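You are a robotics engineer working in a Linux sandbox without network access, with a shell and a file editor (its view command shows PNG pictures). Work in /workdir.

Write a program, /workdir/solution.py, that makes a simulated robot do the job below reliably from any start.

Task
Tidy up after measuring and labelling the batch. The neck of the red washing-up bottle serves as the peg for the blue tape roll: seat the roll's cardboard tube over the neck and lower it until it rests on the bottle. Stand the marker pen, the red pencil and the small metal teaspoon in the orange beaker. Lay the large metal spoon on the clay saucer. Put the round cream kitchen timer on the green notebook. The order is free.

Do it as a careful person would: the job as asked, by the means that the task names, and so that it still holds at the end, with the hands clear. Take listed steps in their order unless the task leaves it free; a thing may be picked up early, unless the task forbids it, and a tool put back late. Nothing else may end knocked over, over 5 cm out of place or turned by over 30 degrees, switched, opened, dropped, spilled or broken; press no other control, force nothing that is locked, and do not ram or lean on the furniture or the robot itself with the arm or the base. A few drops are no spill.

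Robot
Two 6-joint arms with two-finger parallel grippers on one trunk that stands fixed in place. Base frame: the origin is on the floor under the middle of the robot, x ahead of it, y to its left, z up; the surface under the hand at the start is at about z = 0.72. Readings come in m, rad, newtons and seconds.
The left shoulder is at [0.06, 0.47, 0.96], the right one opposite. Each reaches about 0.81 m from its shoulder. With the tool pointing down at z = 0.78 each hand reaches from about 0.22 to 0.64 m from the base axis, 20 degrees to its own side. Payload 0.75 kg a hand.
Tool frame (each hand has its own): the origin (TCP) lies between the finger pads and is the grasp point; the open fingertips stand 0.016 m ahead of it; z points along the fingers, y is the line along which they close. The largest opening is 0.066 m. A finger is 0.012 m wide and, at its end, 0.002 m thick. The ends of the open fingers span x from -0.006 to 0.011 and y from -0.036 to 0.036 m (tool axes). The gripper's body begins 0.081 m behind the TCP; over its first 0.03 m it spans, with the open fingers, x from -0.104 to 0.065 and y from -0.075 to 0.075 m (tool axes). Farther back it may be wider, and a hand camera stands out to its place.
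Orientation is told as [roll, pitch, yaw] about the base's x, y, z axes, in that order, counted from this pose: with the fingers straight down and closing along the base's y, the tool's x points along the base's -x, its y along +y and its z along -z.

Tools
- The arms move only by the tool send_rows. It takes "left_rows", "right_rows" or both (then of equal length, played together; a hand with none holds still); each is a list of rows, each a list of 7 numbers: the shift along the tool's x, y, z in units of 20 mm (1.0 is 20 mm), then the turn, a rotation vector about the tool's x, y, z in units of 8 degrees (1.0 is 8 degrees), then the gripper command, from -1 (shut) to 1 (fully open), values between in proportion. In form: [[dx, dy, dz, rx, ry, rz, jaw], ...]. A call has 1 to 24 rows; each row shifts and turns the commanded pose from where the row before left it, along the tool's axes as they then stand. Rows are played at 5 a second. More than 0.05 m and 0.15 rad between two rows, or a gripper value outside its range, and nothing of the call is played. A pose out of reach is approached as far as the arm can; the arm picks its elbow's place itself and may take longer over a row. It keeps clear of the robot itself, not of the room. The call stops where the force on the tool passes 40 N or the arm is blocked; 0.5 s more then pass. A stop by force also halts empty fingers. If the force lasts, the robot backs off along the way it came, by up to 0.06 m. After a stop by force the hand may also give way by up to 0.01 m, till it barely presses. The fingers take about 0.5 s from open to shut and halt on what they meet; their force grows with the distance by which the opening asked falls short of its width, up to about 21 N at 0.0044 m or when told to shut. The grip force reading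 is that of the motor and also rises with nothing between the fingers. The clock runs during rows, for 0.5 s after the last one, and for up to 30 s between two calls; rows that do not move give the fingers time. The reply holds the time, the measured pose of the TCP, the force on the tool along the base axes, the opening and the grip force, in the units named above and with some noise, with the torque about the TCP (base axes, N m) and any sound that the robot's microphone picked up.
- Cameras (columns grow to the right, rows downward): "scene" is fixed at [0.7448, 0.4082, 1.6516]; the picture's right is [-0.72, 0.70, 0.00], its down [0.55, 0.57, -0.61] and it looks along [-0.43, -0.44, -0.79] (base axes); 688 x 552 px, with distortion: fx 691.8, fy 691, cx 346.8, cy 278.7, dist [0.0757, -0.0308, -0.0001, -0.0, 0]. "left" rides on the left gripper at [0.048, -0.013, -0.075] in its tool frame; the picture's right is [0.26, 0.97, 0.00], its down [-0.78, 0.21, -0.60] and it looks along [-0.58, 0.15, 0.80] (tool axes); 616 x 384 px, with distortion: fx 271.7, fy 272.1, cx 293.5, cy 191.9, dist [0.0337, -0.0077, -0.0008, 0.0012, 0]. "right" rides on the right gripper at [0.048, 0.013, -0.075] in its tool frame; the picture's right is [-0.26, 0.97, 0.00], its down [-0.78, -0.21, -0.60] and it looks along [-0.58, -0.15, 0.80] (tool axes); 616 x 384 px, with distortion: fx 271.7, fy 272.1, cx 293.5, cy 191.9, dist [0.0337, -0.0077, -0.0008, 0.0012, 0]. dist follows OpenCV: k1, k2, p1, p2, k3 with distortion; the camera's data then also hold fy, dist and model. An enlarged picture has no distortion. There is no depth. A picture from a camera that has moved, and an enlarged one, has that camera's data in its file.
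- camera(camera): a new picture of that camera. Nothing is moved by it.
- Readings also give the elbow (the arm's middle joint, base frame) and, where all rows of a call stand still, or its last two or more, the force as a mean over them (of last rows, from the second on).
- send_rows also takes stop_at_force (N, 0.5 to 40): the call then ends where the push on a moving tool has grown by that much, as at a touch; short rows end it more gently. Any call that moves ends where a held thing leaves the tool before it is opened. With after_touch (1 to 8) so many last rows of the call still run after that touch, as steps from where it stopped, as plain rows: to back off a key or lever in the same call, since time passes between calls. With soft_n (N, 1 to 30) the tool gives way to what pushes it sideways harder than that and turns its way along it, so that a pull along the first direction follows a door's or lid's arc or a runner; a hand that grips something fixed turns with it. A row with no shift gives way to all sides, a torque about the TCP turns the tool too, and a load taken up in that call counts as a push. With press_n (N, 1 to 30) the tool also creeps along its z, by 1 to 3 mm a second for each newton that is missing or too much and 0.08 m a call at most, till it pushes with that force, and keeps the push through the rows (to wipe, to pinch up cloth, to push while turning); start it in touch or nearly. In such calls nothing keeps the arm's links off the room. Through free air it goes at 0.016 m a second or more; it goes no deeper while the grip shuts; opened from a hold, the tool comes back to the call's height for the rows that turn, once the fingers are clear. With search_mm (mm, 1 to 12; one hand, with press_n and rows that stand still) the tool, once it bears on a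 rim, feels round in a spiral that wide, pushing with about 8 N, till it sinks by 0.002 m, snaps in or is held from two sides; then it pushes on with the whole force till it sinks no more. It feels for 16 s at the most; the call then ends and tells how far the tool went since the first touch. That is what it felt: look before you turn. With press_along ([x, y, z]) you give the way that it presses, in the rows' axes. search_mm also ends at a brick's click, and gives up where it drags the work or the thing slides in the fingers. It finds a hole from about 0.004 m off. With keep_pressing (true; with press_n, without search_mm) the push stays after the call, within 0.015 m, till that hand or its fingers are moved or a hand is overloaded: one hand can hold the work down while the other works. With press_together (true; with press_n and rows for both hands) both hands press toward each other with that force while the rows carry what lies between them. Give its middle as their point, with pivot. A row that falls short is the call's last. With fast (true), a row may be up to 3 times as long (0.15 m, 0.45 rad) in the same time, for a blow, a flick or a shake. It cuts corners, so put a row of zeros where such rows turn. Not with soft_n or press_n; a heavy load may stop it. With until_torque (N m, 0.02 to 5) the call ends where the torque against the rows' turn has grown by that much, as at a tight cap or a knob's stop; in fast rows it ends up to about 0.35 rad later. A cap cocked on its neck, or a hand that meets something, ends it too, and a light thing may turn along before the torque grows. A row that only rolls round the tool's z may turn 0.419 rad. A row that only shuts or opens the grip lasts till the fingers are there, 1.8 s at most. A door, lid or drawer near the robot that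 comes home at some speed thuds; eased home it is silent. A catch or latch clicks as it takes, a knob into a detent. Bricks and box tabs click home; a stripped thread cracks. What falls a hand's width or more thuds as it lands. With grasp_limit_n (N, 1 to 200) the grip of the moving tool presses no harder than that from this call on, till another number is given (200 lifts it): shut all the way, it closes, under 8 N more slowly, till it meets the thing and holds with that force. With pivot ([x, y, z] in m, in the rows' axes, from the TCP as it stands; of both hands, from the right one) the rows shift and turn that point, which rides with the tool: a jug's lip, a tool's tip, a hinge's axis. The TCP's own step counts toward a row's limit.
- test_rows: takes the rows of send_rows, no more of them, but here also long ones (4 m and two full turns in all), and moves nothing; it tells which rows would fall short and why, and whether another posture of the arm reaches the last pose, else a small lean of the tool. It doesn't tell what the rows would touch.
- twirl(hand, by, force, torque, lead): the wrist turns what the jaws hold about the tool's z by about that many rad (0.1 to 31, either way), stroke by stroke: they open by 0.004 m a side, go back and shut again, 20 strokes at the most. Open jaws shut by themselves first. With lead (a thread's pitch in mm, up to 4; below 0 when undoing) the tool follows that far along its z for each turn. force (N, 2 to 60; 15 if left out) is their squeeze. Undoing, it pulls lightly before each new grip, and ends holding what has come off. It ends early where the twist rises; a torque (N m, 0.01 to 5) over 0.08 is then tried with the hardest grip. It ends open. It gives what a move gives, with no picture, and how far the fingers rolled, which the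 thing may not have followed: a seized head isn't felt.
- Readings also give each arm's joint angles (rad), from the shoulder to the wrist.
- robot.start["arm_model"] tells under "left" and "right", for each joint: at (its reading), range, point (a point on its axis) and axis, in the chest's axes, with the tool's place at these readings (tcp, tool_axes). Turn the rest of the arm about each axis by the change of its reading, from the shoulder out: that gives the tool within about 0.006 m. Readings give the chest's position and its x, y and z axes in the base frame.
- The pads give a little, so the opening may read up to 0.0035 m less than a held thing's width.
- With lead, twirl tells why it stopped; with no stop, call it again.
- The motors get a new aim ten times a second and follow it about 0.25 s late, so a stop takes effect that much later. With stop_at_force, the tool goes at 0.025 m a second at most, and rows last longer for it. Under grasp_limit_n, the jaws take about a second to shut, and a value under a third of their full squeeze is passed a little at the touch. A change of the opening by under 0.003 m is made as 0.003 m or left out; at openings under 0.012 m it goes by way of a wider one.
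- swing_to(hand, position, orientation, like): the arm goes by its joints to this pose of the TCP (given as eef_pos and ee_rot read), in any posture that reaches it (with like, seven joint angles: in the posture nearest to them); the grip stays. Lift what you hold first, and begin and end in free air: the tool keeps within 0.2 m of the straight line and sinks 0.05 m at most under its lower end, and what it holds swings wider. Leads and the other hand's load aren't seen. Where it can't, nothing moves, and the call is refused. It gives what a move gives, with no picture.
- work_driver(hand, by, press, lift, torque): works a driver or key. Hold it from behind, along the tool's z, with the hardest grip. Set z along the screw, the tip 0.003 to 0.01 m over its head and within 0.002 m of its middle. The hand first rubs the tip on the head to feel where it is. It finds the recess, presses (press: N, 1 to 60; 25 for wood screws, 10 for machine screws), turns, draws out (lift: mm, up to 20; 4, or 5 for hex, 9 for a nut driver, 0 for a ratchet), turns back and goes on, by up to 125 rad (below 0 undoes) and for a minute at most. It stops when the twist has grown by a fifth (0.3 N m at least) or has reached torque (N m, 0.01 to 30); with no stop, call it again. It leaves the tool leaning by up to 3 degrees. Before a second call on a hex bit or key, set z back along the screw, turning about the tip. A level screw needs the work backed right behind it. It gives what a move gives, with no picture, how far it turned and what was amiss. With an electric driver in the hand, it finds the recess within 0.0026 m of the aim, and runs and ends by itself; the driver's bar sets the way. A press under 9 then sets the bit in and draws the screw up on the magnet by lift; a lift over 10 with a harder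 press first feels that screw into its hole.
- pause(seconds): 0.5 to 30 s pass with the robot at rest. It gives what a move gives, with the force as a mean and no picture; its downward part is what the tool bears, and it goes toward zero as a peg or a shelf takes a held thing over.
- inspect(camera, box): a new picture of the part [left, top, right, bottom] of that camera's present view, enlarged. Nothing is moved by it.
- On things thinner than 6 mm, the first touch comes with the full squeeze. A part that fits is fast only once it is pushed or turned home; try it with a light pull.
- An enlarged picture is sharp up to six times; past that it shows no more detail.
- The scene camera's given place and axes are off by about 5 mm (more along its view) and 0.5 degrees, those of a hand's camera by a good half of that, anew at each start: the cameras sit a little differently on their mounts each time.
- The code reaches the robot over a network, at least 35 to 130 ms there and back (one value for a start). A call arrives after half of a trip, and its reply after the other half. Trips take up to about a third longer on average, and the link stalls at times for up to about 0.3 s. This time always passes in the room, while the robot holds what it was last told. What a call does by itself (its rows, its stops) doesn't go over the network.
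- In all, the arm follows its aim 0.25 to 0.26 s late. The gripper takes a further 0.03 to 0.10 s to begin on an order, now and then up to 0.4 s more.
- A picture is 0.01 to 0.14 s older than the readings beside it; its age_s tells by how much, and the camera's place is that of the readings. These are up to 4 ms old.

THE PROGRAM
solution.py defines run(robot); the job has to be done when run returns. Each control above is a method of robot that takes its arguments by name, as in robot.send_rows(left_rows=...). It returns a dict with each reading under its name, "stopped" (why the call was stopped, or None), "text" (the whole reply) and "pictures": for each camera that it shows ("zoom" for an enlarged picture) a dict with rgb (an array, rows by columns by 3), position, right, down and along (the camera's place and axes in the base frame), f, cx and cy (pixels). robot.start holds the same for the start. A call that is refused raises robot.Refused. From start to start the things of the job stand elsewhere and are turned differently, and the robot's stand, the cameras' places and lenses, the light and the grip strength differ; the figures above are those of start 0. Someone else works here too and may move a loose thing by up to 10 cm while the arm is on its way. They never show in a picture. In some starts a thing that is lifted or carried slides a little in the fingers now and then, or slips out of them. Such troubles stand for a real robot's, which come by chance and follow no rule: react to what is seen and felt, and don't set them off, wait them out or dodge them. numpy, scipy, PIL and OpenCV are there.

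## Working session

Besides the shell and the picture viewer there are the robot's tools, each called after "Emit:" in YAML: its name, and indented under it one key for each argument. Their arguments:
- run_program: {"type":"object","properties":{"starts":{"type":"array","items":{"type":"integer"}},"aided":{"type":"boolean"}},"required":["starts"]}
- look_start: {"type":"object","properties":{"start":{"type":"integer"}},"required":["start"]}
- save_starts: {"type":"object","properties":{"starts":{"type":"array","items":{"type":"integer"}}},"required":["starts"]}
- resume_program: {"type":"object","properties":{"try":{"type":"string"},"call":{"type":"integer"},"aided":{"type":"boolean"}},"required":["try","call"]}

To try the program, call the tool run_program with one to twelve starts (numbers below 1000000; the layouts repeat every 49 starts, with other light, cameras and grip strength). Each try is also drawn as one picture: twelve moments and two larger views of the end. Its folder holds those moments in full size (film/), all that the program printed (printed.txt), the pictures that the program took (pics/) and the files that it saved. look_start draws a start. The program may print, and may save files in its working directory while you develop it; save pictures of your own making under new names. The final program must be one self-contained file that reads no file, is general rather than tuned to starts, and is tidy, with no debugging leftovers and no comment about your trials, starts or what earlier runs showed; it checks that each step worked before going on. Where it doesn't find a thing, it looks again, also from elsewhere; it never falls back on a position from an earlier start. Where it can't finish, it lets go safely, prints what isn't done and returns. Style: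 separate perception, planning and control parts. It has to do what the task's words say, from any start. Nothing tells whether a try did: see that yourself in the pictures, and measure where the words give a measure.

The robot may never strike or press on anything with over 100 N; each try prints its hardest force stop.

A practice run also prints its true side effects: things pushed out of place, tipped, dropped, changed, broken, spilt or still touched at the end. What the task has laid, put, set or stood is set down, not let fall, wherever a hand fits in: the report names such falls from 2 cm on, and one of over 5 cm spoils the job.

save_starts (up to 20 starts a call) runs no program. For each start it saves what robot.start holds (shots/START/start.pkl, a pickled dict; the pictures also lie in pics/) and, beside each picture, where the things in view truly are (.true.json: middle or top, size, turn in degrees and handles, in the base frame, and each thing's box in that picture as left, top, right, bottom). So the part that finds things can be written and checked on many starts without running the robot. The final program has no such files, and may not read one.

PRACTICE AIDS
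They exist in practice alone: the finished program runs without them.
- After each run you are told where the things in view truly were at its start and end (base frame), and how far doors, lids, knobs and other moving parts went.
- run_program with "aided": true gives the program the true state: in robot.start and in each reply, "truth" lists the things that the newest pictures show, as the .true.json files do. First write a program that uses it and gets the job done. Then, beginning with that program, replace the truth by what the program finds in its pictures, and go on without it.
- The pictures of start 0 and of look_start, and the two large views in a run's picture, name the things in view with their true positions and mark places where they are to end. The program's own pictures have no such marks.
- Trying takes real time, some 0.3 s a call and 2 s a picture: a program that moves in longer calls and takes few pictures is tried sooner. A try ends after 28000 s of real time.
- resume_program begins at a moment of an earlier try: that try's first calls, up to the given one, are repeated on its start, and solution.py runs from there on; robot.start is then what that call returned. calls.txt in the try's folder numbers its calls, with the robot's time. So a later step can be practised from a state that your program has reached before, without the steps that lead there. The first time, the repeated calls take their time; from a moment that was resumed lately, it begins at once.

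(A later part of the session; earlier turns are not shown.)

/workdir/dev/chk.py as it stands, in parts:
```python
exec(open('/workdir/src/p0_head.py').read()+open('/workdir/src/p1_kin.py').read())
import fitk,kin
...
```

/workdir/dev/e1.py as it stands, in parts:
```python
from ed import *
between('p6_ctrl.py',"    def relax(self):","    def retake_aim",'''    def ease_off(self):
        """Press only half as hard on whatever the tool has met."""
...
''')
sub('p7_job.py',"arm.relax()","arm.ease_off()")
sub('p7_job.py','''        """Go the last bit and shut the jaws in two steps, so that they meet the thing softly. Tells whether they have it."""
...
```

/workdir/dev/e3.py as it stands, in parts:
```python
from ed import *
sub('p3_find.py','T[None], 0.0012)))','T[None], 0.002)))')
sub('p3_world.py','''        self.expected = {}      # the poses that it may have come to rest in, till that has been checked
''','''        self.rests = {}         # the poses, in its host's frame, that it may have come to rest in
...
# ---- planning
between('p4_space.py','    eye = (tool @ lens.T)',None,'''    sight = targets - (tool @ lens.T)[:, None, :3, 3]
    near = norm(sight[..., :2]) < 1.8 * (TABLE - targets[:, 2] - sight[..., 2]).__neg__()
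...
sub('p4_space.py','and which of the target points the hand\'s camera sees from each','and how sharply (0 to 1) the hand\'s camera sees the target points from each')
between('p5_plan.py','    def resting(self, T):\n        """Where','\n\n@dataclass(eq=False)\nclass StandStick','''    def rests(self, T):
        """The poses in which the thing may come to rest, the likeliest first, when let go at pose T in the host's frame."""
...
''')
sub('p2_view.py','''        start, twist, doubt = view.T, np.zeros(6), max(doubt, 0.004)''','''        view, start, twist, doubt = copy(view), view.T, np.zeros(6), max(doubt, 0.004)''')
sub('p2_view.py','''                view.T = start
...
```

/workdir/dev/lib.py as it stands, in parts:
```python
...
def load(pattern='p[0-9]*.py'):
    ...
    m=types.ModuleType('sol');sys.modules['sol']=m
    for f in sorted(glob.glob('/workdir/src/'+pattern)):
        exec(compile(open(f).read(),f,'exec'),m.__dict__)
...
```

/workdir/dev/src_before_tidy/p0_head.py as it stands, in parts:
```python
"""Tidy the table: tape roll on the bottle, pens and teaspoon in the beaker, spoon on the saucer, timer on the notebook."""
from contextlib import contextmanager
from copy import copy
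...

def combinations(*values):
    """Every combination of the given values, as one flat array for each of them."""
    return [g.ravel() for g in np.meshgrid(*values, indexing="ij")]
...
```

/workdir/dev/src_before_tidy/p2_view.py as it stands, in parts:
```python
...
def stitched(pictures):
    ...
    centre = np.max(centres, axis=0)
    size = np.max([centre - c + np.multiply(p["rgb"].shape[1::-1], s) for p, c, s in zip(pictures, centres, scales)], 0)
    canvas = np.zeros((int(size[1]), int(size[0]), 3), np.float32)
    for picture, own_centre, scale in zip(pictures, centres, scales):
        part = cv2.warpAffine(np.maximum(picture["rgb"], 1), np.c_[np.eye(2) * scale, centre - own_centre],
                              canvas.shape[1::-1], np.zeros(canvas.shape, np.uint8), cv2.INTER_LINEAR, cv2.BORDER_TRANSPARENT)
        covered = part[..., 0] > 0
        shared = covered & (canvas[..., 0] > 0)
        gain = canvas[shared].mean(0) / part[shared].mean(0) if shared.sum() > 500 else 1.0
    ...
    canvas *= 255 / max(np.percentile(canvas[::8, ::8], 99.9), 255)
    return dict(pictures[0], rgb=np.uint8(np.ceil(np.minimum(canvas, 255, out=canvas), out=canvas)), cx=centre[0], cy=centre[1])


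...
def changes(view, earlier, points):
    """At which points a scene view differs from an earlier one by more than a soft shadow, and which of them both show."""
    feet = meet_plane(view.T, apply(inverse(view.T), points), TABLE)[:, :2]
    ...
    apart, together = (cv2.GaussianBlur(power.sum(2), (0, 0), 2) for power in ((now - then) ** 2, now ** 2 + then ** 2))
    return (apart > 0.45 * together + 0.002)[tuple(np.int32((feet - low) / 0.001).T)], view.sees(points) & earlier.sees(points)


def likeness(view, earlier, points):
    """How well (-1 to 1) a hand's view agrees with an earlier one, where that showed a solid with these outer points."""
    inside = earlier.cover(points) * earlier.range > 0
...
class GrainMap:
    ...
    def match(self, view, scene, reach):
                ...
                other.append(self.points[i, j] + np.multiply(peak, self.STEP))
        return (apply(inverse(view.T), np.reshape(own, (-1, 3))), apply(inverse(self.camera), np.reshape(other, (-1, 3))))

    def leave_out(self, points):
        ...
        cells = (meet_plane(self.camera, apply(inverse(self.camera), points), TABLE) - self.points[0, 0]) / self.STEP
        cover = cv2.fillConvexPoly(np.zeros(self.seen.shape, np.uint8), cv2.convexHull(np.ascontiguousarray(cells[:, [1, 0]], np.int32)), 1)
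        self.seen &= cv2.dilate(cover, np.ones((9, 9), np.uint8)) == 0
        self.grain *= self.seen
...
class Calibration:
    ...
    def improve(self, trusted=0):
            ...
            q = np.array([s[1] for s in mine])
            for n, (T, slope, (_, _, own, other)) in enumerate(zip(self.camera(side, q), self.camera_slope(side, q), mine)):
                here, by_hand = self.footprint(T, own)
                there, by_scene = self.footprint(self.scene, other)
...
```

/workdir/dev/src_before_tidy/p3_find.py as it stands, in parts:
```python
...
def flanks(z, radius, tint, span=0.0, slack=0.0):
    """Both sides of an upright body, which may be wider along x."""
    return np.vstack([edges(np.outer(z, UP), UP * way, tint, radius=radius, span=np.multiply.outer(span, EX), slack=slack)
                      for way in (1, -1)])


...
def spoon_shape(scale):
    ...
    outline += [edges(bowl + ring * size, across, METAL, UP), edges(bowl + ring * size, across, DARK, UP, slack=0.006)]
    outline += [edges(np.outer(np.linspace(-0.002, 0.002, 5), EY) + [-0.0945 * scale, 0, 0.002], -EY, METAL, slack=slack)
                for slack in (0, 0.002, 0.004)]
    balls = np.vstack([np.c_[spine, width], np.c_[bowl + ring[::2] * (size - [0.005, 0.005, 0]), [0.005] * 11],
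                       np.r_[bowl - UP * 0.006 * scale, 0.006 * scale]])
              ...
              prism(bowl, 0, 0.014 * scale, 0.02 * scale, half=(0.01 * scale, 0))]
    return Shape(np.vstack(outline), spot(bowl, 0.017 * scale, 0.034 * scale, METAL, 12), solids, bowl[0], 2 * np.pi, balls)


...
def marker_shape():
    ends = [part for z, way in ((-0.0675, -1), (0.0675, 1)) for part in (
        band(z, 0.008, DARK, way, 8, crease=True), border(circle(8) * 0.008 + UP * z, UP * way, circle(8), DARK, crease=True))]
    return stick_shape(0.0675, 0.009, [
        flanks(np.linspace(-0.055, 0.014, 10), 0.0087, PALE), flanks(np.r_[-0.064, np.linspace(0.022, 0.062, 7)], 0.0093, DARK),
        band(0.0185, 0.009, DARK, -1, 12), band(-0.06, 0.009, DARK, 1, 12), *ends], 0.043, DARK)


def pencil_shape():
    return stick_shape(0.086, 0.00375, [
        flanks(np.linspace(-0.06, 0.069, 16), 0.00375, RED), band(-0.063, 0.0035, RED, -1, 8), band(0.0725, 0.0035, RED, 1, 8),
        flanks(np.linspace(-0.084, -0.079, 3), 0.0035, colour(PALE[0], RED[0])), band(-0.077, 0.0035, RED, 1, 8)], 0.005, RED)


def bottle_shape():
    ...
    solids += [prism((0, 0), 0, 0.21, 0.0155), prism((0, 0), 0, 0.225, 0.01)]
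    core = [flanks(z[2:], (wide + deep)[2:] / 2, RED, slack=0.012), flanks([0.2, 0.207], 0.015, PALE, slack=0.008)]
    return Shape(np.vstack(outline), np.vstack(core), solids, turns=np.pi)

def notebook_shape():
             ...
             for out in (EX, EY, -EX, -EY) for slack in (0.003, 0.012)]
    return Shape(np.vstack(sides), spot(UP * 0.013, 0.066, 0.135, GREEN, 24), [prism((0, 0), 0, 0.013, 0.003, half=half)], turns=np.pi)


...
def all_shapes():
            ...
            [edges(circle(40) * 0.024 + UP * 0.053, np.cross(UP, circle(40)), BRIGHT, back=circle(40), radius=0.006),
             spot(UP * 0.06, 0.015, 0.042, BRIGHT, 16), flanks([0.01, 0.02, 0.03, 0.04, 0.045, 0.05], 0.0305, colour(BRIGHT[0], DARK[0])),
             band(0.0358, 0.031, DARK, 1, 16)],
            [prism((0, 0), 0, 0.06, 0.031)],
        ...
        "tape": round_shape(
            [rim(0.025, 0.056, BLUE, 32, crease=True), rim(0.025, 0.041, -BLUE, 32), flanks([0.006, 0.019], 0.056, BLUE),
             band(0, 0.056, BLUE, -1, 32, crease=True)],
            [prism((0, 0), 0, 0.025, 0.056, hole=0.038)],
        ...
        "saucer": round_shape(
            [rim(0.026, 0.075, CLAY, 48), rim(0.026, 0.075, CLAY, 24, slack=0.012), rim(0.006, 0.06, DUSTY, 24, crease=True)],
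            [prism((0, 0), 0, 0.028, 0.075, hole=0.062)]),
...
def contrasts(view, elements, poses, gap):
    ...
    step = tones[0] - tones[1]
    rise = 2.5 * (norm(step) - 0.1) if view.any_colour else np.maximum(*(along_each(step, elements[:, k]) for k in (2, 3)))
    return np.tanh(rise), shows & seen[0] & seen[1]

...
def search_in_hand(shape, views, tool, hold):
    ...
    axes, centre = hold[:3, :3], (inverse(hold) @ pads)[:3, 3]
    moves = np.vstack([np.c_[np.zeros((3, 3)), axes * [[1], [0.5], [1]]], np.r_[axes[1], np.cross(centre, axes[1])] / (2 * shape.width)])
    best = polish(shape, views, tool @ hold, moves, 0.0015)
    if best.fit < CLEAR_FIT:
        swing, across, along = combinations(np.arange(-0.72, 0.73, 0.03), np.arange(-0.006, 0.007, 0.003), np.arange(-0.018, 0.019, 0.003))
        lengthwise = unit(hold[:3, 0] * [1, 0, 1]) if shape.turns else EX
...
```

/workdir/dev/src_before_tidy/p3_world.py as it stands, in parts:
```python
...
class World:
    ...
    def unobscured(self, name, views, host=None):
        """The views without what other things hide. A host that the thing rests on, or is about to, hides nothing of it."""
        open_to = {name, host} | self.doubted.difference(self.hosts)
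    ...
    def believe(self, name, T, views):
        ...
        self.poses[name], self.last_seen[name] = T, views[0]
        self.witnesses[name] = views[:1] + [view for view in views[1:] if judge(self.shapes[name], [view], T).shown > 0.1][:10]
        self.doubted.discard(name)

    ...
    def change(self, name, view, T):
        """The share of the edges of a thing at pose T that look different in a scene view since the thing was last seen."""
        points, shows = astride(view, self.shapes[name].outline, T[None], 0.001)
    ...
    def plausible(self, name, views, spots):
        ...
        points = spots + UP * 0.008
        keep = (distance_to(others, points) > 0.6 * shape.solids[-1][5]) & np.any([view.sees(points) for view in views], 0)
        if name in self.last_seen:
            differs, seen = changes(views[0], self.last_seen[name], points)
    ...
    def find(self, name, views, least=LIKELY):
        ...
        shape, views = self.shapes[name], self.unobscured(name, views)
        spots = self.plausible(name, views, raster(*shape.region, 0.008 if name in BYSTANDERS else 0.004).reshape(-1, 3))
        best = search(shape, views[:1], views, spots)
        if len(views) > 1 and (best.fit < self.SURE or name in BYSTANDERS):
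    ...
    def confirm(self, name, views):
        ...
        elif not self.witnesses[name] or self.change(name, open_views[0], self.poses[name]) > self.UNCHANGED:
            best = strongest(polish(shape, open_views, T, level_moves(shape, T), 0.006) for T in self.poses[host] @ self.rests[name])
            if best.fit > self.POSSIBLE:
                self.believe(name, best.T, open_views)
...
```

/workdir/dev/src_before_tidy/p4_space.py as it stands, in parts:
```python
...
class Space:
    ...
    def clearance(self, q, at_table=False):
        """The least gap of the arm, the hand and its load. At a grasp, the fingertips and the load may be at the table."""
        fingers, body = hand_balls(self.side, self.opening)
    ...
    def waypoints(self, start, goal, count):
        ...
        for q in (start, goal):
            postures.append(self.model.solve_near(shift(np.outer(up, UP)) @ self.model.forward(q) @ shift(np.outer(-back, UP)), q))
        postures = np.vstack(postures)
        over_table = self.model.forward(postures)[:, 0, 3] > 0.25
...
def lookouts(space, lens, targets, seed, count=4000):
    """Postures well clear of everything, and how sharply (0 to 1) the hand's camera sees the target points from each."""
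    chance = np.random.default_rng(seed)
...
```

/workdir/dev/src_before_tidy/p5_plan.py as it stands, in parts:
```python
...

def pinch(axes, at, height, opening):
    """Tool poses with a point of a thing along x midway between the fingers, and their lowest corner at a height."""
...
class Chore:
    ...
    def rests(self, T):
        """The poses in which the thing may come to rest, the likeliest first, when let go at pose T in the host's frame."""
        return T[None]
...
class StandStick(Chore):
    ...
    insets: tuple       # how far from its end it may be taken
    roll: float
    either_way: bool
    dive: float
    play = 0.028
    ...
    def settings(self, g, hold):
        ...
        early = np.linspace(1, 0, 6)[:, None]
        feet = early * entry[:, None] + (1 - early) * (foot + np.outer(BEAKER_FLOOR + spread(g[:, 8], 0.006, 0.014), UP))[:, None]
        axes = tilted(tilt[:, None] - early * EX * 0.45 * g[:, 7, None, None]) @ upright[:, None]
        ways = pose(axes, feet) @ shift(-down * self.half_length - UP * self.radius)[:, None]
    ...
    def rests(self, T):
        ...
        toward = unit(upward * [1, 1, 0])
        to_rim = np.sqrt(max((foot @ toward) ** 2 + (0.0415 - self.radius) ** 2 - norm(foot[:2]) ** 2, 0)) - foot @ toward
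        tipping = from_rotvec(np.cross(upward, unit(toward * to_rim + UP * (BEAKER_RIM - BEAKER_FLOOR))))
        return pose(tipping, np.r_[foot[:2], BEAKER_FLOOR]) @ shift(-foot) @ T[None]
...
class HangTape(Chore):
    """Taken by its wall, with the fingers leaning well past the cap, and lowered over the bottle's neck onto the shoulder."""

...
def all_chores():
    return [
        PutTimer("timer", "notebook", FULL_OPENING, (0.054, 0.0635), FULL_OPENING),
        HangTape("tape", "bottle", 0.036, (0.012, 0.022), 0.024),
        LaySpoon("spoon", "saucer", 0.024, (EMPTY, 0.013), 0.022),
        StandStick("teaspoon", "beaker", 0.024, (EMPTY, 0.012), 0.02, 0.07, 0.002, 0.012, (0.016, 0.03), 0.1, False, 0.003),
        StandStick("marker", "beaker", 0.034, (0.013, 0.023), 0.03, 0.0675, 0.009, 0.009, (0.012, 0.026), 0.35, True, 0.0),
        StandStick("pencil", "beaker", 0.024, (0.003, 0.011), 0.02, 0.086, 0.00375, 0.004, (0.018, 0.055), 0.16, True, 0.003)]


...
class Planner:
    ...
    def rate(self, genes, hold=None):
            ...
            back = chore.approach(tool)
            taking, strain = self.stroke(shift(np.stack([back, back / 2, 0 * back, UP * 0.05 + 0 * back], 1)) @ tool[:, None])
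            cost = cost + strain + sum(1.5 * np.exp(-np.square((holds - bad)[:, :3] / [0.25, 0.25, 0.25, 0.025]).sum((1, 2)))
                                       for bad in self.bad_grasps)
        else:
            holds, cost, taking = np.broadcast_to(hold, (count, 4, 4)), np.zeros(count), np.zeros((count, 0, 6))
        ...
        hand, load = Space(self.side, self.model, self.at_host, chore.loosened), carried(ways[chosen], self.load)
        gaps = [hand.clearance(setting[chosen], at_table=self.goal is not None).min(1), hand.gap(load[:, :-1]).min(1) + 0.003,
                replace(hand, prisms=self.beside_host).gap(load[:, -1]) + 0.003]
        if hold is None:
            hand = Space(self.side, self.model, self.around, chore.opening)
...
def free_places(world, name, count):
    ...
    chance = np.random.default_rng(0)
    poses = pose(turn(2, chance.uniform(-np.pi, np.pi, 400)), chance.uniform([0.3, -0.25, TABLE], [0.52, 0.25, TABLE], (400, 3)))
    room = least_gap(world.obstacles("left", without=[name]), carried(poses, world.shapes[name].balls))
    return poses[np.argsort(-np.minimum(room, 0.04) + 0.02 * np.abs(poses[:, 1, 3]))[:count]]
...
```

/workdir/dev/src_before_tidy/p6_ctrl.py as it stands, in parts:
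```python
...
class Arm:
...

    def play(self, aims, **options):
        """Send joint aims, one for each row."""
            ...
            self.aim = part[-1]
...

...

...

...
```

```bash
cd /workdir && cat > dev/tidy1.py <<'E'
def sub(f,a,b):
    f='/workdir/src/'+f;s=open(f).read();assert s.count(a)==1,(f,a,s.count(a));open(f,'w').write(s.replace(a,b))
sub('p0_head.py','''"""Tidy the table: tape roll on the bottle, pens and teaspoon in the beaker, spoon on the saucer, timer on the notebook."""
''','''"""Tidies the table: the tape roll goes on the bottle, the marker, the pencil and the teaspoon into the beaker,
the large spoon on the saucer and the timer on the notebook.

Perception  calibrates the arms against the table's grain and finds things by fitting their outlines to pictures.
Planning    chooses for each thing an arm, a grasp and a way of setting it down, and routes round all else.
Control     turns joint paths into rows, making up for the soft joints.
The job     runs the chores, checks each step and recovers from slips and from things that were moved.
"""
''')
# ---- p2
sub('p2_view.py','''    size = np.max([centre - c + np.multiply(p["rgb"].shape[1::-1], s) for p, c, s in zip(pictures, centres, scales)], 0)
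    canvas = np.zeros((int(size[1]), int(size[0]), 3), np.float32)
    for picture, own_centre, scale in zip(pictures, centres, scales):
        part = cv2.warpAffine(np.maximum(picture["rgb"], 1), np.c_[np.eye(2) * scale, centre - own_centre],
                              canvas.shape[1::-1], np.zeros(canvas.shape, np.uint8), cv2.INTER_LINEAR, cv2.BORDER_TRANSPARENT)
''','''    size = np.max([centre - c + np.multiply(p["rgb"].shape[1::-1], s) for p, c, s in zip(pictures, centres, scales)], 0)
    canvas = np.zeros((int(size[1]), int(size[0]), 3), np.float32)
    for picture, own_centre, scale in zip(pictures, centres, scales):
        warp = np.c_[np.eye(2) * scale, centre - own_centre]
        part = cv2.warpAffine(np.maximum(picture["rgb"], 1), warp, canvas.shape[1::-1],
                              np.zeros(canvas.shape, np.uint8), cv2.INTER_LINEAR, cv2.BORDER_TRANSPARENT)
''')
sub('p2_view.py','''    return dict(pictures[0], rgb=np.uint8(np.ceil(np.minimum(canvas, 255, out=canvas), out=canvas)), cx=centre[0], cy=centre[1])
''','''    rgb = np.uint8(np.ceil(np.minimum(canvas, 255, out=canvas), out=canvas))
    return dict(pictures[0], rgb=rgb, cx=centre[0], cy=centre[1])
''')
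sub('p2_view.py','''At which points a scene view differs from an earlier one by more than a soft shadow, and which of them both show.''','''At which points a scene view differs from an earlier one by more than a soft shadow, and which both show.''')
sub('p2_view.py','''    return (apart > 0.45 * together + 0.002)[tuple(np.int32((feet - low) / 0.001).T)], view.sees(points) & earlier.sees(points)
''','''    cells = tuple(np.int32((feet - low) / 0.001).T)
    return (apart > 0.45 * together + 0.002)[cells], view.sees(points) & earlier.sees(points)
''')
sub('p2_view.py','''How well (-1 to 1) a hand's view agrees with an earlier one, where that showed a solid with these outer points.''','''How well (-1 to 1) a hand's view agrees with an earlier one, where that showed a solid with these corners.''')
sub('p2_view.py','''        return (apply(inverse(view.T), np.reshape(own, (-1, 3))), apply(inverse(self.camera), np.reshape(other, (-1, 3))))
''','''        own, other = np.reshape(own, (-1, 3)), np.reshape(other, (-1, 3))
        return apply(inverse(view.T), own), apply(inverse(self.camera), other)
''')
sub('p2_view.py','''        cover = cv2.fillConvexPoly(np.zeros(self.seen.shape, np.uint8), cv2.convexHull(np.ascontiguousarray(cells[:, [1, 0]], np.int32)), 1)
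''','''        hull = cv2.convexHull(np.ascontiguousarray(cells[:, [1, 0]], np.int32))
        cover = cv2.fillConvexPoly(np.zeros(self.seen.shape, np.uint8), hull, 1)
''')
sub('p2_view.py','''            for n, (T, slope, (_, _, own, other)) in enumerate(zip(self.camera(side, q), self.camera_slope(side, q), mine)):
''','''            cameras, slopes = self.camera(side, q), self.camera_slope(side, q)
            for n, (T, slope, (_, _, own, other)) in enumerate(zip(cameras, slopes, mine)):
''')
# ---- p3 find
sub('p3_find.py','''    return np.vstack([edges(np.outer(z, UP), UP * way, tint, radius=radius, span=np.multiply.outer(span, EX), slack=slack)
                      for way in (1, -1)])
''','''    at, span = np.outer(z, UP), np.multiply.outer(span, EX)
    return np.vstack([edges(at, UP * way, tint, radius=radius, span=span, slack=slack) for way in (1, -1)])
''')
sub('p3_find.py','''    outline += [edges(np.outer(np.linspace(-0.002, 0.002, 5), EY) + [-0.0945 * scale, 0, 0.002], -EY, METAL, slack=slack)
                for slack in (0, 0.002, 0.004)]
''','''    tail = np.outer(np.linspace(-0.002, 0.002, 5), EY) + [-0.0945 * scale, 0, 0.002]
    outline += [edges(tail, -EY, METAL, slack=slack) for slack in (0, 0.002, 0.004)]
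''')
sub('p3_find.py','''    return Shape(np.vstack(outline), spot(bowl, 0.017 * scale, 0.034 * scale, METAL, 12), solids, bowl[0], 2 * np.pi, balls)
''','''    core = spot(bowl, 0.017 * scale, 0.034 * scale, METAL, 12)
    return Shape(np.vstack(outline), core, solids, bowl[0], 2 * np.pi, balls)
''')
sub('p3_find.py','''        band(z, 0.008, DARK, way, 8, crease=True), border(circle(8) * 0.008 + UP * z, UP * way, circle(8), DARK, crease=True))]
    return stick_shape(0.0675, 0.009, [
        flanks(np.linspace(-0.055, 0.014, 10), 0.0087, PALE), flanks(np.r_[-0.064, np.linspace(0.022, 0.062, 7)], 0.0093, DARK),
        band(0.0185, 0.009, DARK, -1, 12), band(-0.06, 0.009, DARK, 1, 12), *ends], 0.043, DARK)
''','''        band(z, 0.008, DARK, way, 8, crease=True),
        border(circle(8) * 0.008 + UP * z, UP * way, circle(8), DARK, crease=True))]
    barrel = flanks(np.linspace(-0.055, 0.014, 10), 0.0087, PALE)
    caps = [flanks(np.r_[-0.064, np.linspace(0.022, 0.062, 7)], 0.0093, DARK),
            band(0.0185, 0.009, DARK, -1, 12), band(-0.06, 0.009, DARK, 1, 12)]
    return stick_shape(0.0675, 0.009, [barrel, *caps, *ends], 0.043, DARK)
''')
sub('p3_find.py','''    return stick_shape(0.086, 0.00375, [
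        flanks(np.linspace(-0.06, 0.069, 16), 0.00375, RED), band(-0.063, 0.0035, RED, -1, 8), band(0.0725, 0.0035, RED, 1, 8),
        flanks(np.linspace(-0.084, -0.079, 3), 0.0035, colour(PALE[0], RED[0])), band(-0.077, 0.0035, RED, 1, 8)], 0.005, RED)
''','''    shaft = [flanks(np.linspace(-0.06, 0.069, 16), 0.00375, RED),
             band(-0.063, 0.0035, RED, -1, 8), band(0.0725, 0.0035, RED, 1, 8)]
    eraser = [flanks(np.linspace(-0.084, -0.079, 3), 0.0035, colour(PALE[0], RED[0])), band(-0.077, 0.0035, RED, 1, 8)]
    return stick_shape(0.086, 0.00375, shaft + eraser, 0.005, RED)
''')
sub('p3_find.py','''    return Shape(np.vstack(sides), spot(UP * 0.013, 0.066, 0.135, GREEN, 24), [prism((0, 0), 0, 0.013, 0.003, half=half)], turns=np.pi)
''','''    solids = [prism((0, 0), 0, 0.013, 0.003, half=half)]
    return Shape(np.vstack(sides), spot(UP * 0.013, 0.066, 0.135, GREEN, 24), solids, turns=np.pi)
''')
sub('p3_find.py','''             spot(UP * 0.06, 0.015, 0.042, BRIGHT, 16), flanks([0.01''','''             spot(UP * 0.06, 0.015, 0.042, BRIGHT, 16),
             flanks([0.01''')
sub('p3_find.py','''rim(0.025, 0.041, -BLUE, 32), flanks([0.006, 0.019], 0.056, BLUE),
             band(0,''','''rim(0.025, 0.041, -BLUE, 32),
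             flanks([0.006, 0.019], 0.056, BLUE), band(0,''')
sub('p3_find.py','''slack=0.012), rim(0.006, 0.06''','''slack=0.012),
             rim(0.006, 0.06''')
sub('p3_find.py','''    rise = 2.5 * (norm(step) - 0.1) if view.any_colour else np.maximum(*(along_each(step, elements[:, k]) for k in (2, 3)))
''','''    if view.any_colour:
        rise = 2.5 * (norm(step) - 0.1)
    else:
        rise = np.maximum(along_each(step, elements[:, 2]), along_each(step, elements[:, 3]))
''')
sub('p3_find.py','''    moves = np.vstack([np.c_[np.zeros((3, 3)), axes * [[1], [0.5], [1]]], np.r_[axes[1], np.cross(centre, axes[1])] / (2 * shape.width)])
''','''    moves = np.vstack([np.c_[np.zeros((3, 3)), axes * [[1], [0.5], [1]]],
                       np.r_[axes[1], np.cross(centre, axes[1])] / (2 * shape.width)])
''')
sub('p3_find.py','''combinations(np.arange(-0.72, 0.73, 0.03), np.arange(-0.006, 0.007, 0.003), np.arange(-0.018, 0.019, 0.003))''','''combinations(
            np.arange(-0.72, 0.73, 0.03), np.arange(-0.006, 0.007, 0.003), np.arange(-0.018, 0.019, 0.003))''')
# ---- world
sub('p3_world.py','''The views without what other things hide. A host that the thing rests on, or is about to, hides nothing of it.''','''The views without what other things hide. The thing's host hides nothing of it.''')
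sub('p3_world.py','''        self.witnesses[name] = views[:1] + [view for view in views[1:] if judge(self.shapes[name], [view], T).shown > 0.1][:10]
''','''        showing = [view for view in views[1:] if judge(self.shapes[name], [view], T).shown > 0.1]
        self.witnesses[name] = views[:1] + showing[:10]
''')
sub('p3_world.py','''The share of the edges of a thing at pose T that look different in a scene view since the thing was last seen.''','''The share of the edges of a thing at pose T that have changed in a scene view since it was last seen.''')
sub('p3_world.py','''        keep = (distance_to(others, points) > 0.6 * shape.solids[-1][5]) & np.any([view.sees(points) for view in views], 0)
''','''        keep = distance_to(others, points) > 0.6 * shape.solids[-1][5]
        keep &= np.any([view.sees(points) for view in views], 0)
''')
sub('p3_world.py','''        spots = self.plausible(name, views, raster(*shape.region, 0.008 if name in BYSTANDERS else 0.004).reshape(-1, 3))
''','''        step = 0.008 if name in BYSTANDERS else 0.004
        spots = self.plausible(name, views, raster(*shape.region, step).reshape(-1, 3))
''')
sub('p3_world.py','''            best = strongest(polish(shape, open_views, T, level_moves(shape, T), 0.006) for T in self.poses[host] @ self.rests[name])
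''','''            rests = self.poses[host] @ self.rests[name]
            best = strongest(polish(shape, open_views, T, level_moves(shape, T), 0.006) for T in rests)
''')
# ---- space
sub('p4_space.py','''The least gap of the arm, the hand and its load. At a grasp, the fingertips and the load may be at the table.''','''The least gap of the arm, the hand and its load. At a grasp, fingertips and load may be at the table.''')
sub('p4_space.py','''            postures.append(self.model.solve_near(shift(np.outer(up, UP)) @ self.model.forward(q) @ shift(np.outer(-back, UP)), q))
''','''            withdrawn = shift(np.outer(up, UP)) @ self.model.forward(q) @ shift(np.outer(-back, UP))
            postures.append(self.model.solve_near(withdrawn, q))
''')
sub('p4_space.py','''the hand's camera sees the target points from each.''','''the hand's camera sees the targets from each.''')
# ---- plan
sub('p5_plan.py','''The poses in which the thing may come to rest, the likeliest first, when let go at pose T in the host's frame.''','''Where in the host's frame the thing may come to rest, the likeliest pose first, when let go at pose T.''')
sub('p5_plan.py','''        feet = early * entry[:, None] + (1 - early) * (foot + np.outer(BEAKER_FLOOR + spread(g[:, 8], 0.006, 0.014), UP))[:, None]
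''','''        last = foot + np.outer(BEAKER_FLOOR + spread(g[:, 8], 0.006, 0.014), UP)
        feet = early * entry[:, None] + (1 - early) * last[:, None]
''')
sub('p5_plan.py','''        to_rim = np.sqrt(max((foot @ toward) ** 2 + (0.0415 - self.radius) ** 2 - norm(foot[:2]) ** 2, 0)) - foot @ toward
''','''        ahead = foot @ toward
        to_rim = np.sqrt(max(ahead ** 2 + (0.0415 - self.radius) ** 2 - norm(foot[:2]) ** 2, 0)) - ahead
''')
sub('p5_plan.py','''and lowered over the bottle's neck onto the shoulder.''','''and lowered over the neck onto the shoulder.''')
sub('p5_plan.py','''        PutTimer("timer", "notebook", FULL_OPENING, (0.054, 0.0635), FULL_OPENING),
        HangTape("tape", "bottle", 0.036, (0.012, 0.022), 0.024),
        LaySpoon("spoon", "saucer", 0.024, (EMPTY, 0.013), 0.022),
        StandStick("teaspoon", "beaker", 0.024, (EMPTY, 0.012), 0.02, 0.07, 0.002, 0.012, (0.016, 0.03), 0.1, False, 0.003),
        StandStick("marker", "beaker", 0.034, (0.013, 0.023), 0.03, 0.0675, 0.009, 0.009, (0.012, 0.026), 0.35, True, 0.0),
        StandStick("pencil", "beaker", 0.024, (0.003, 0.011), 0.02, 0.086, 0.00375, 0.004, (0.018, 0.055), 0.16, True, 0.003)]
''','''        PutTimer("timer", "notebook", opening=FULL_OPENING, widths=(0.054, 0.0635), loosened=FULL_OPENING),
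        HangTape("tape", "bottle", opening=0.036, widths=(0.012, 0.022), loosened=0.024),
        LaySpoon("spoon", "saucer", opening=0.024, widths=(EMPTY, 0.013), loosened=0.022),
        StandStick("teaspoon", "beaker", opening=0.024, widths=(EMPTY, 0.012), loosened=0.02, half_length=0.07,
                   radius=0.002, foot_radius=0.012, insets=(0.016, 0.03), roll=0.1, either_way=False, dive=0.003),
        StandStick("marker", "beaker", opening=0.034, widths=(0.013, 0.023), loosened=0.03, half_length=0.0675,
                   radius=0.009, foot_radius=0.009, insets=(0.012, 0.026), roll=0.35, either_way=True, dive=0.0),
        StandStick("pencil", "beaker", opening=0.024, widths=(0.003, 0.011), loosened=0.02, half_length=0.086,
                   radius=0.00375, foot_radius=0.004, insets=(0.018, 0.055), roll=0.16, either_way=True, dive=0.003)]
''')
sub('p5_plan.py','''    roll: float
    either_way: bool
''','''    roll: float         # how far the hand may lean about its length
    either_way: bool    # whether either end may go down
''')
sub('p5_plan.py','''            taking, strain = self.stroke(shift(np.stack([back, back / 2, 0 * back, UP * 0.05 + 0 * back], 1)) @ tool[:, None])
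            cost = cost + strain + sum(1.5 * np.exp(-np.square((holds - bad)[:, :3] / [0.25, 0.25, 0.25, 0.025]).sum((1, 2)))
                                       for bad in self.bad_grasps)
''','''            offsets = np.stack([back, back / 2, 0 * back, UP * 0.05 + 0 * back], 1)
            taking, strain = self.stroke(shift(offsets) @ tool[:, None])
            cost = cost + strain + sum(1.5 * kinship(holds, bad) for bad in self.bad_grasps)
''')
sub('p5_plan.py','''def pinch(axes''','''def kinship(holds, other):
    """How much (0 to 1) each hold is like another."""
    return np.exp(-np.square((holds - other)[:, :3] / [0.25, 0.25, 0.25, 0.025]).sum((1, 2)))


def pinch(axes''')
sub('p5_plan.py','''.min(1), hand.gap(load[:, :-1]).min(1) + 0.003,
''','''.min(1),
                hand.gap(load[:, :-1]).min(1) + 0.003,
''')
sub('p5_plan.py','''    poses = pose(turn(2, chance.uniform(-np.pi, np.pi, 400)), chance.uniform([0.3, -0.25, TABLE], [0.52, 0.25, TABLE], (400, 3)))
''','''    yaws = chance.uniform(-np.pi, np.pi, 400)
    poses = pose(turn(2, yaws), chance.uniform([0.3, -0.25, TABLE], [0.52, 0.25, TABLE], (400, 3)))
''')
# ---- ctrl
sub('p6_ctrl.py','''        return self.bias + self.DROOP_BY_LOAD * loads + np.outer([1, -1], self.FRICTION + self.FRICTION_BY_LOAD * np.abs(loads))
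''','''        friction = self.FRICTION + self.FRICTION_BY_LOAD * np.abs(loads)
        return self.bias + self.DROOP_BY_LOAD * loads + np.outer([1, -1], friction)
''')
sub('p6_ctrl.py','''            if max(norm(twists[:, :3]).max() / 0.145, norm(twists[:, 3:]).max() / 0.048, np.abs(aims[1] - start).max() / 0.2) < 1:
''','''            short = norm(twists[:, :3]).max() < 0.145 and norm(twists[:, 3:]).max() < 0.048
            if short and np.abs(aims[1] - start).max() < 0.2:
''')
sub('p6_ctrl.py','''Correct the last millimetres toward a pose, asking less with each try. Its position counts more than its turn.''','''Correct the last millimetres toward a pose, asking less with each try. Position counts more than turn.''')
sub('p6_ctrl.py','''After the arm was stopped or held back, the robot's aim is not known exactly; a swing on the spot sets it anew.''','''After a stop or a hold-up the robot's aim is not known exactly; a swing on the spot sets it anew.''')
sub('p6_ctrl.py''','''position=T[:3, 3].tolist(), orientation=turned.tolist(), like''','''position=T[:3, 3].tolist(), orientation=turned.tolist(),
                      like''')
sub('p6_ctrl.py','def play(self, aims, **options):','def play(self, aims):')
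sub('p6_ctrl.py','.tolist()}, **options)','.tolist()})')
sub('p6_ctrl.py','def set_jaws(self, opening, **options):','def set_jaws(self, opening):')
sub('p6_ctrl.py','self.play(np.array([self.aim] * 2), **options)','self.play(np.array([self.aim] * 2))')
# ---- job
sub('p7_job.py','''Look from several sides at those of these things that are little known, and sweep the table for missing ones.''','''Look from several sides at those things that are little known, and sweep the table for missing ones.''')
sub('p7_job.py','''        points = np.vstack([before[:3, 3] + circle(12) * 0.15, corners_of(world.solids(name)), arm.pose[:3, 3] + UP * 0.04])
''','''        surroundings = before[:3, 3] + circle(12) * 0.15
        points = np.vstack([surroundings, corners_of(world.solids(name)), arm.pose[:3, 3] + UP * 0.04])
''')
sub('p7_job.py','''            world.suppose_on(chore.thing, chore.host, chore.rests(inverse(world.poses[chore.host]) @ arm.pose @ self.hold))
''','''            on_host = inverse(world.poses[chore.host]) @ arm.pose @ self.hold
            world.suppose_on(chore.thing, chore.host, chore.rests(on_host))
''')
sub('p7_job.py','''What is still in the grip goes to its host by another way, or else back onto the table. Then the hand lets go.''','''What is still held goes to its host by another way, or else back onto the table. Then the hand lets go.''')
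E
python dev/tidy1.py && awk 'length>120 {print FILENAME":"FNR": "$0}' src/*.py; cd dev; cat > t67.py <<'E'
import glob,sys,types,numpy as np
def load(d,n):
    m=types.ModuleType(n);sys.modules[n]=m
    exec(''.join(open(f).read() for f in sorted(glob.glob(d+'/p[0-9]*.py'))),m.__dict__);return m
A,B=load('/workdir/dev/src_before_tidy','a'),load('/workdir/src','b')
a,b=A.all_shapes(),B.all_shapes()
for k in a:
    print(k,all(np.array_equal(getattr(a[k],f),getattr(b[k],f)) for f in ('outline','core','solids','hub','turns','balls','region')),end='; ')
print([vars(x)==vars(y) for x,y in zip(A.all_chores(),B.all_chores())])
E
python t67.py
```

```text
bottle True; vinegar True; basin True; beaker True; timer True; tape True; saucer True; notebook True; marker True; pencil True; spoon True; teaspoon True; [True, True, True, True, True, True]
```

```bash
cd /workdir && python - <<'E'
def sub(f,a,b):
    s=open(f).read();assert s.count(a)==1,(f,a,s.count(a));open(f,'w').write(s.replace(a,b))
sub('src/p7_job.py','''        if self.held:
            self.world.suppose(self.held, self.taken_from)
            self.held = self.hold = None
''','''        if self.held and arm.opening > EMPTY:
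            with tolerated():
                arm.lower(shift(UP * (TABLE + TIP - arm.pose[2, 3])) @ arm.pose)
        if self.held:
            self.world.suppose(self.held, self.taken_from)
            self.held = self.hold = None
''')
sub('src/p7_job.py','''"""What is still held goes to its host by another way, or else back onto the table. Then the hand lets go."""''','''"""What is still held goes to its host by another way, or else back onto the table, or at the worst straight
        down till it rests. Then the hand lets go."""''')
E
./build.sh dev/debug.py
```

```text
2303 solution.py
```

Emit:
run_program:
  starts: [159,160,161,162,163,164,165,166]
  aided: true

```text
start 159: the program ran to its end; ended at 817 s after 529 calls; force stops 0; side effects: none; picture: runs/051_start159/film.png
truly, at the start (base frame, m): kitchen timer middle [0.488, -0.21, 0.737], turned -16.0 degrees; notebook middle [0.295, -0.28, 0.726], turned -135.0 degrees; spoon middle [0.239, 0.223, 0.729], turned 97.0 degrees; plant saucer middle [0.466, 0.349, 0.734], turned -89.0 degrees; marker pen middle [0.246, 0.02, 0.729], turned 103.0 degrees; orange beaker middle [0.62, 0.065, 0.778], turned -80.0 degrees; pencil middle [0.37, 0.075, 0.724], turned -153.0 degrees; teaspoon middle [0.473, -0.086, 0.727], turned -25.0 degrees; masking tape middle [0.391, 0.193, 0.732], turned 177.0 degrees; washing-up liquid middle [0.56, 0.197, 0.832], turned 0.0 degrees; dial middle [0.488, -0.21, 0.768], turned to 0.0 degrees (shut 0.0, open 355.0)
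truly, at the end (base frame, m): kitchen timer middle [0.298, -0.282, 0.75], turned 74.0 degrees; notebook middle [0.295, -0.28, 0.726], turned -135.0 degrees; spoon middle [0.425, 0.348, 0.746], turned 2.0 degrees; plant saucer middle [0.466, 0.349, 0.734], turned -89.0 degrees; marker pen middle [0.612, 0.058, 0.789], turned 43.0 degrees; orange beaker middle [0.62, 0.065, 0.778], turned -80.0 degrees; pencil middle [0.637, 0.071, 0.799], turned 160.0 degrees; teaspoon middle [0.6, 0.046, 0.79], turned 47.0 degrees; masking tape middle [0.559, 0.198, 0.86], turned 161.0 degrees; washing-up liquid middle [0.56, 0.197, 0.833], turned 0.0 degrees; dial middle [0.298, -0.282, 0.781], turned to 0.0 degrees (shut 0.0, open 355.0)
truly, parts that move: dial turns from 0 (shut) to 355 (open) degrees: 0 at the start, 0 to 0 on the way, 0 at the end
the timer is not where it was
the timer is not where it was
the timer is not where it was

start 160: the program ran to its end; ended at 558 s after 396 calls; force stops 0; side effects: none; picture: runs/051_start160/film.png
truly, at the start (base frame, m): kitchen timer middle [0.544, -0.348, 0.737], turned 122.0 degrees; notebook middle [0.303, -0.459, 0.726], turned -46.0 degrees; spoon middle [0.236, 0.01, 0.729], turned 77.0 degrees; plant saucer middle [0.498, 0.244, 0.734], turned -90.0 degrees; marker pen middle [0.354, -0.029, 0.729], turned -132.0 degrees; orange beaker middle [0.574, -0.105, 0.778], turned 163.0 degrees; pencil middle [0.38, -0.12, 0.724], turned 0.0 degrees; teaspoon middle [0.41, -0.193, 0.727], turned -141.0 degrees; masking tape middle [0.37, 0.1, 0.732], turned -90.0 degrees; washing-up liquid middle [0.565, 0.024, 0.832], turned 108.0 degrees
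truly, at the end (base frame, m): kitchen timer middle [0.308, -0.457, 0.75], turned 39.0 degrees; notebook middle [0.303, -0.459, 0.726], turned -46.0 degrees; spoon middle [0.539, 0.259, 0.746], turned -157.0 degrees; plant saucer middle [0.498, 0.244, 0.734], turned -90.0 degrees; marker pen middle [0.57, -0.087, 0.791], turned 8.0 degrees; orange beaker middle [0.575, -0.105, 0.778], turned 163.0 degrees; pencil middle [0.584, -0.108, 0.8], turned 158.0 degrees; teaspoon middle [0.585, -0.099, 0.787], turned -138.0 degrees; masking tape middle [0.565, 0.024, 0.861], turned -69.0 degrees; washing-up liquid middle [0.565, 0.024, 0.832], turned 108.0 degrees; dial middle [0.308, -0.457, 0.781], turned to 0.0 degrees (shut 0.0, open 355.0)
truly, parts that move: dial turns from 0 (shut) to 355 (open) degrees: 0 at the start, 0 to 0 on the way, 0 at the end
the teaspoon is not where it was

start 161: the program ran to its end; ended at 551 s after 377 calls; force stops 0; side effects: none; picture: runs/051_start161/film.png
truly, at the start (base frame, m): kitchen timer middle [0.563, -0.207, 0.737], turned -158.0 degrees; notebook middle [0.331, -0.39, 0.726], turned 90.0 degrees; spoon middle [0.286, 0.108, 0.729], turned -87.0 degrees; plant saucer middle [0.514, 0.29, 0.734], turned 135.0 degrees; marker pen middle [0.385, -0.012, 0.729], turned -2.0 degrees; orange beaker middle [0.593, -0.001, 0.778], turned -5.0 degrees; pencil middle [0.365, -0.078, 0.724], turned 12.0 degrees; teaspoon middle [0.433, -0.162, 0.727], turned -29.0 degrees; masking tape middle [0.383, 0.105, 0.732], turned -177.0 degrees; washing-up liquid middle [0.527, 0.099, 0.832], turned 9.0 degrees; dial middle [0.563, -0.207, 0.768], turned to 0.0 degrees (shut 0.0, open 355.0); white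 bottle cap middle [0.781, -0.257, 1.099], turned -46.0 degrees
truly, at the end (base frame, m): kitchen timer middle [0.335, -0.384, 0.75], turned 6.0 degrees; notebook middle [0.331, -0.39, 0.726], turned 90.0 degrees; spoon middle [0.473, 0.289, 0.746], turned -2.0 degrees; plant saucer middle [0.514, 0.29, 0.734], turned 135.0 degrees; marker pen middle [0.587, -0.007, 0.788], turned 93.0 degrees; orange beaker middle [0.593, -0.001, 0.778], turned -4.0 degrees; pencil middle [0.586, 0.011, 0.808], turned -1.0 degrees; teaspoon middle [0.614, 0.004, 0.79], turned -142.0 degrees; masking tape middle [0.527, 0.097, 0.861], turned -154.0 degrees; washing-up liquid middle [0.527, 0.099, 0.832], turned 9.0 degrees; dial middle [0.335, -0.384, 0.781], turned to 0.0 degrees (shut 0.0, open 355.0)
truly, parts that move: dial turns from 0 (shut) to 355 (open) degrees: 0 at the start, 0 to 0 on the way, 0 at the end
the timer is not where it was

start 162: the program ran to its end; ended at 619 s after 421 calls; force stops 0; side effects: none; picture: runs/051_start162/film.png
truly, at the start (base frame, m): kitchen timer middle [0.528, -0.287, 0.737], turned 101.0 degrees; notebook middle [0.309, -0.521, 0.726], turned -148.0 degrees; spoon middle [0.239, -0.075, 0.729], turned 91.0 degrees; plant saucer middle [0.53, 0.192, 0.734], turned -25.0 degrees; marker pen middle [0.373, -0.131, 0.729], turned 0.0 degrees; orange beaker middle [0.575, -0.122, 0.778], turned 68.0 degrees; pencil middle [0.369, -0.248, 0.724], turned -168.0 degrees; teaspoon middle [0.288, -0.309, 0.727], turned 1.0 degrees; masking tape middle [0.407, 0.021, 0.732], turned 177.0 degrees; washing-up liquid middle [0.621, 0.038, 0.832], turned 24.0 degrees; white bottle cap middle [0.731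, -0.357, 1.099], turned -46.0 degrees; dial middle [0.528, -0.287, 0.768], turned to 0.0 degrees (shut 0.0, open 355.0); big vinegar bottle middle [0.731, -0.357, 0.913], turned -46.0 degrees
truly, at the end (base frame, m): kitchen timer middle [0.311, -0.521, 0.75], turned -43.0 degrees; notebook middle [0.309, -0.521, 0.726], turned -148.0 degrees; spoon middle [0.569, 0.205, 0.746], turned -165.0 degrees; plant saucer middle [0.53, 0.192, 0.734], turned -25.0 degrees; marker pen middle [0.601, -0.129, 0.791], turned 45.0 degrees; orange beaker middle [0.576, -0.122, 0.778], turned 68.0 degrees; pencil middle [0.562, -0.132, 0.799], turned -108.0 degrees; teaspoon middle [0.587, -0.117, 0.787], turned -159.0 degrees; masking tape middle [0.621, 0.038, 0.861], turned -68.0 degrees; washing-up liquid middle [0.621, 0.038, 0.832], turned 24.0 degrees; dial middle [0.311, -0.521, 0.781], turned to 0.7 degrees (shut 0.0, open 355.0)
truly, parts that move: dial turns from 0 (shut) to 355 (open) degrees: 0 at the start, 0 to 0.7 on the way, 0.7 at the end
the left arm was stopped: stopped in row 8 (left hand): the held thing left the tool; the commanded pose is now the measured one
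the right arm was stopped: stopped in row 6 (right hand): the held thing left the tool; the commanded pose is now the measured one

start 163: the program ran to its end; ended at 584 s after 389 calls; force stops 0; side effects: none; picture: runs/051_start163/film.png
truly, at the start (base frame, m): kitchen timer middle [0.543, -0.255, 0.737], turned 96.0 degrees; notebook middle [0.392, -0.422, 0.726], turned 177.0 degrees; spoon middle [0.274, 0.183, 0.729], turned -94.0 degrees; plant saucer middle [0.516, 0.308, 0.734], turned 9.0 degrees; marker pen middle [0.424, 0.031, 0.729], turned 177.0 degrees; orange beaker middle [0.616, -0.053, 0.778], turned -60.0 degrees; pencil middle [0.382, -0.076, 0.724], turned 2.0 degrees; teaspoon middle [0.471, -0.141, 0.727], turned 18.0 degrees; masking tape middle [0.431, 0.116, 0.732], turned 90.0 degrees; washing-up liquid middle [0.667, 0.152, 0.832], turned 106.0 degrees; dial middle [0.543, -0.255, 0.768], turned to 0.0 degrees (shut 0.0, open 355.0)
truly, at the end (base frame, m): kitchen timer middle [0.397, -0.407, 0.75], turned 8.0 degrees; notebook middle [0.392, -0.422, 0.726], turned 177.0 degrees; spoon middle [0.477, 0.316, 0.746], turned -12.0 degrees; plant saucer middle [0.516, 0.308, 0.734], turned 9.0 degrees; marker pen middle [0.609, -0.045, 0.787], turned 74.0 degrees; orange beaker middle [0.616, -0.053, 0.778], turned -60.0 degrees; pencil middle [0.602, -0.064, 0.799], turned -2.0 degrees; teaspoon middle [0.628, -0.043, 0.788], turned -138.0 degrees; masking tape middle [0.668, 0.152, 0.861], turned 144.0 degrees; washing-up liquid middle [0.668, 0.152, 0.832], turned 105.0 degrees; dial middle [0.397, -0.407, 0.781], turned to 0.0 degrees (shut 0.0, open 355.0)
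truly, parts that move: dial turns from 0 (shut) to 355 (open) degrees: 0 at the start, 0 to 0 on the way, 0 at the end
the timer is not where it was

start 164: the program ran to its end; ended at 676 s after 447 calls; force stops 0; side effects: none; picture: runs/051_start164/film.png
truly, at the start (base frame, m): kitchen timer middle [0.443, -0.092, 0.737], turned 115.0 degrees; notebook middle [0.353, -0.319, 0.726], turned -38.0 degrees; spoon middle [0.261, 0.135, 0.729], turned -91.0 degrees; plant saucer middle [0.531, 0.34, 0.734], turned -10.0 degrees; marker pen middle [0.493, 0.068, 0.729], turned 167.0 degrees; orange beaker middle [0.638, 0.054, 0.778], turned -113.0 degrees; pencil middle [0.297, -0.005, 0.724], turned 16.0 degrees; teaspoon middle [0.283, -0.099, 0.727], turned 1.0 degrees; masking tape middle [0.358, 0.186, 0.732], turned 173.0 degrees; washing-up liquid middle [0.527, 0.184, 0.832], turned -27.0 degrees; dial middle [0.443, -0.092, 0.768], turned to 0.0 degrees (shut 0.0, open 355.0)
truly, at the end (base frame, m): kitchen timer middle [0.361, -0.322, 0.75], turned 164.0 degrees; notebook middle [0.353, -0.319, 0.726], turned -38.0 degrees; spoon middle [0.492, 0.331, 0.746], turned 11.0 degrees; plant saucer middle [0.531, 0.34, 0.734], turned -10.0 degrees; marker pen middle [0.65, 0.047, 0.789], turned -61.0 degrees; orange beaker middle [0.638, 0.053, 0.778], turned -113.0 degrees; pencil middle [0.633, 0.035, 0.8], turned -65.0 degrees; teaspoon middle [0.619, 0.033, 0.791], turned 55.0 degrees; masking tape middle [0.527, 0.183, 0.861], turned 139.0 degrees; washing-up liquid middle [0.527, 0.184, 0.832], turned -27.0 degrees; dial middle [0.361, -0.322, 0.781], turned to 0.0 degrees (shut 0.0, open 355.0)
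truly, parts that move: dial turns from 0 (shut) to 355 (open) degrees: 0 at the start, 0 to 0 on the way, 0 at the end

start 165: the program ran to its end; ended at 528 s after 380 calls; force stops 0; side effects: none; picture: runs/051_start165/film.png
truly, at the start (base frame, m): kitchen timer middle [0.539, -0.268, 0.737], turned -100.0 degrees; notebook middle [0.371, -0.407, 0.726], turned 81.0 degrees; spoon middle [0.236, 0.001, 0.729], turned -90.0 degrees; plant saucer middle [0.476, 0.208, 0.734], turned 89.0 degrees; marker pen middle [0.392, -0.049, 0.729], turned -175.0 degrees; orange beaker middle [0.657, -0.123, 0.778], turned 115.0 degrees; pencil middle [0.31, -0.132, 0.724], turned -172.0 degrees; teaspoon middle [0.45, -0.204, 0.727], turned -91.0 degrees; masking tape middle [0.419, 0.052, 0.732], turned 87.0 degrees; washing-up liquid middle [0.536, -0.03, 0.832], turned 167.0 degrees; dial middle [0.539, -0.268, 0.768], turned to 0.0 degrees (shut 0.0, open 355.0)
truly, at the end (base frame, m): kitchen timer middle [0.372, -0.405, 0.75], turned -44.0 degrees; notebook middle [0.371, -0.407, 0.726], turned 81.0 degrees; spoon middle [0.437, 0.196, 0.747], turned 28.0 degrees; plant saucer middle [0.476, 0.208, 0.734], turned 89.0 degrees; marker pen middle [0.653, -0.115, 0.787], turned 58.0 degrees; orange beaker middle [0.657, -0.123, 0.778], turned 115.0 degrees; pencil middle [0.647, -0.14, 0.799], turned 15.0 degrees; teaspoon middle [0.668, -0.115, 0.788], turned -132.0 degrees; masking tape middle [0.536, -0.03, 0.861], turned 35.0 degrees; washing-up liquid middle [0.535, -0.03, 0.832], turned 166.0 degrees; dial middle [0.372, -0.405, 0.781], turned to 0.0 degrees (shut 0.0, open 355.0)
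truly, parts that move: dial turns from 0 (shut) to 355 (open) degrees: 0 at the start, 0 to 0 on the way, 0 at the end

start 166: the program ran to its end; ended at 621 s after 418 calls; force stops 0; side effects: none; picture: runs/051_start166/film.png
truly, at the start (base frame, m): kitchen timer middle [0.452, -0.285, 0.737], turned -88.0 degrees; notebook middle [0.349, -0.46, 0.726], turned 71.0 degrees; spoon middle [0.238, 0.061, 0.729], turned -101.0 degrees; plant saucer middle [0.465, 0.257, 0.734], turned -8.0 degrees; marker pen middle [0.368, -0.028, 0.729], turned 41.0 degrees; orange beaker middle [0.637, -0.099, 0.778], turned 160.0 degrees; pencil middle [0.354, -0.121, 0.724], turned -169.0 degrees; teaspoon middle [0.265, -0.191, 0.727], turned 5.0 degrees; masking tape middle [0.37, 0.1, 0.732], turned -90.0 degrees; washing-up liquid middle [0.517, -0.01, 0.832], turned -45.0 degrees; dial middle [0.452, -0.285, 0.768], turned to 0.0 degrees (shut 0.0, open 355.0); white bottle cap middle [0.731, -0.307, 1.099], turned -46.0 degrees; big vinegar bottle middle [0.731, -0.307, 0.913], turned -46.0 degrees
truly, at the end (base frame, m): kitchen timer middle [0.351, -0.453, 0.75], turned -145.0 degrees; notebook middle [0.349, -0.46, 0.726], turned 71.0 degrees; spoon middle [0.434, 0.282, 0.746], turned -36.0 degrees; plant saucer middle [0.465, 0.257, 0.734], turned -8.0 degrees; marker pen middle [0.658, -0.108, 0.791], turned 24.0 degrees; orange beaker middle [0.638, -0.099, 0.778], turned 160.0 degrees; pencil middle [0.618, -0.127, 0.809], turned -98.0 degrees; teaspoon middle [0.649, -0.091, 0.787], turned -146.0 degrees; masking tape middle [0.515, -0.01, 0.86], turned -119.0 degrees; washing-up liquid middle [0.517, -0.01, 0.832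], turned -45.0 degrees; dial middle [0.351, -0.453, 0.781], turned to 0.0 degrees (shut 0.0, open 355.0)
truly, parts that move: dial turns from 0 (shut) to 355 (open) degrees: 0 at the start, 0 to 0 on the way, 0 at the end
the timer is not where it was
the timer is not where it was
```

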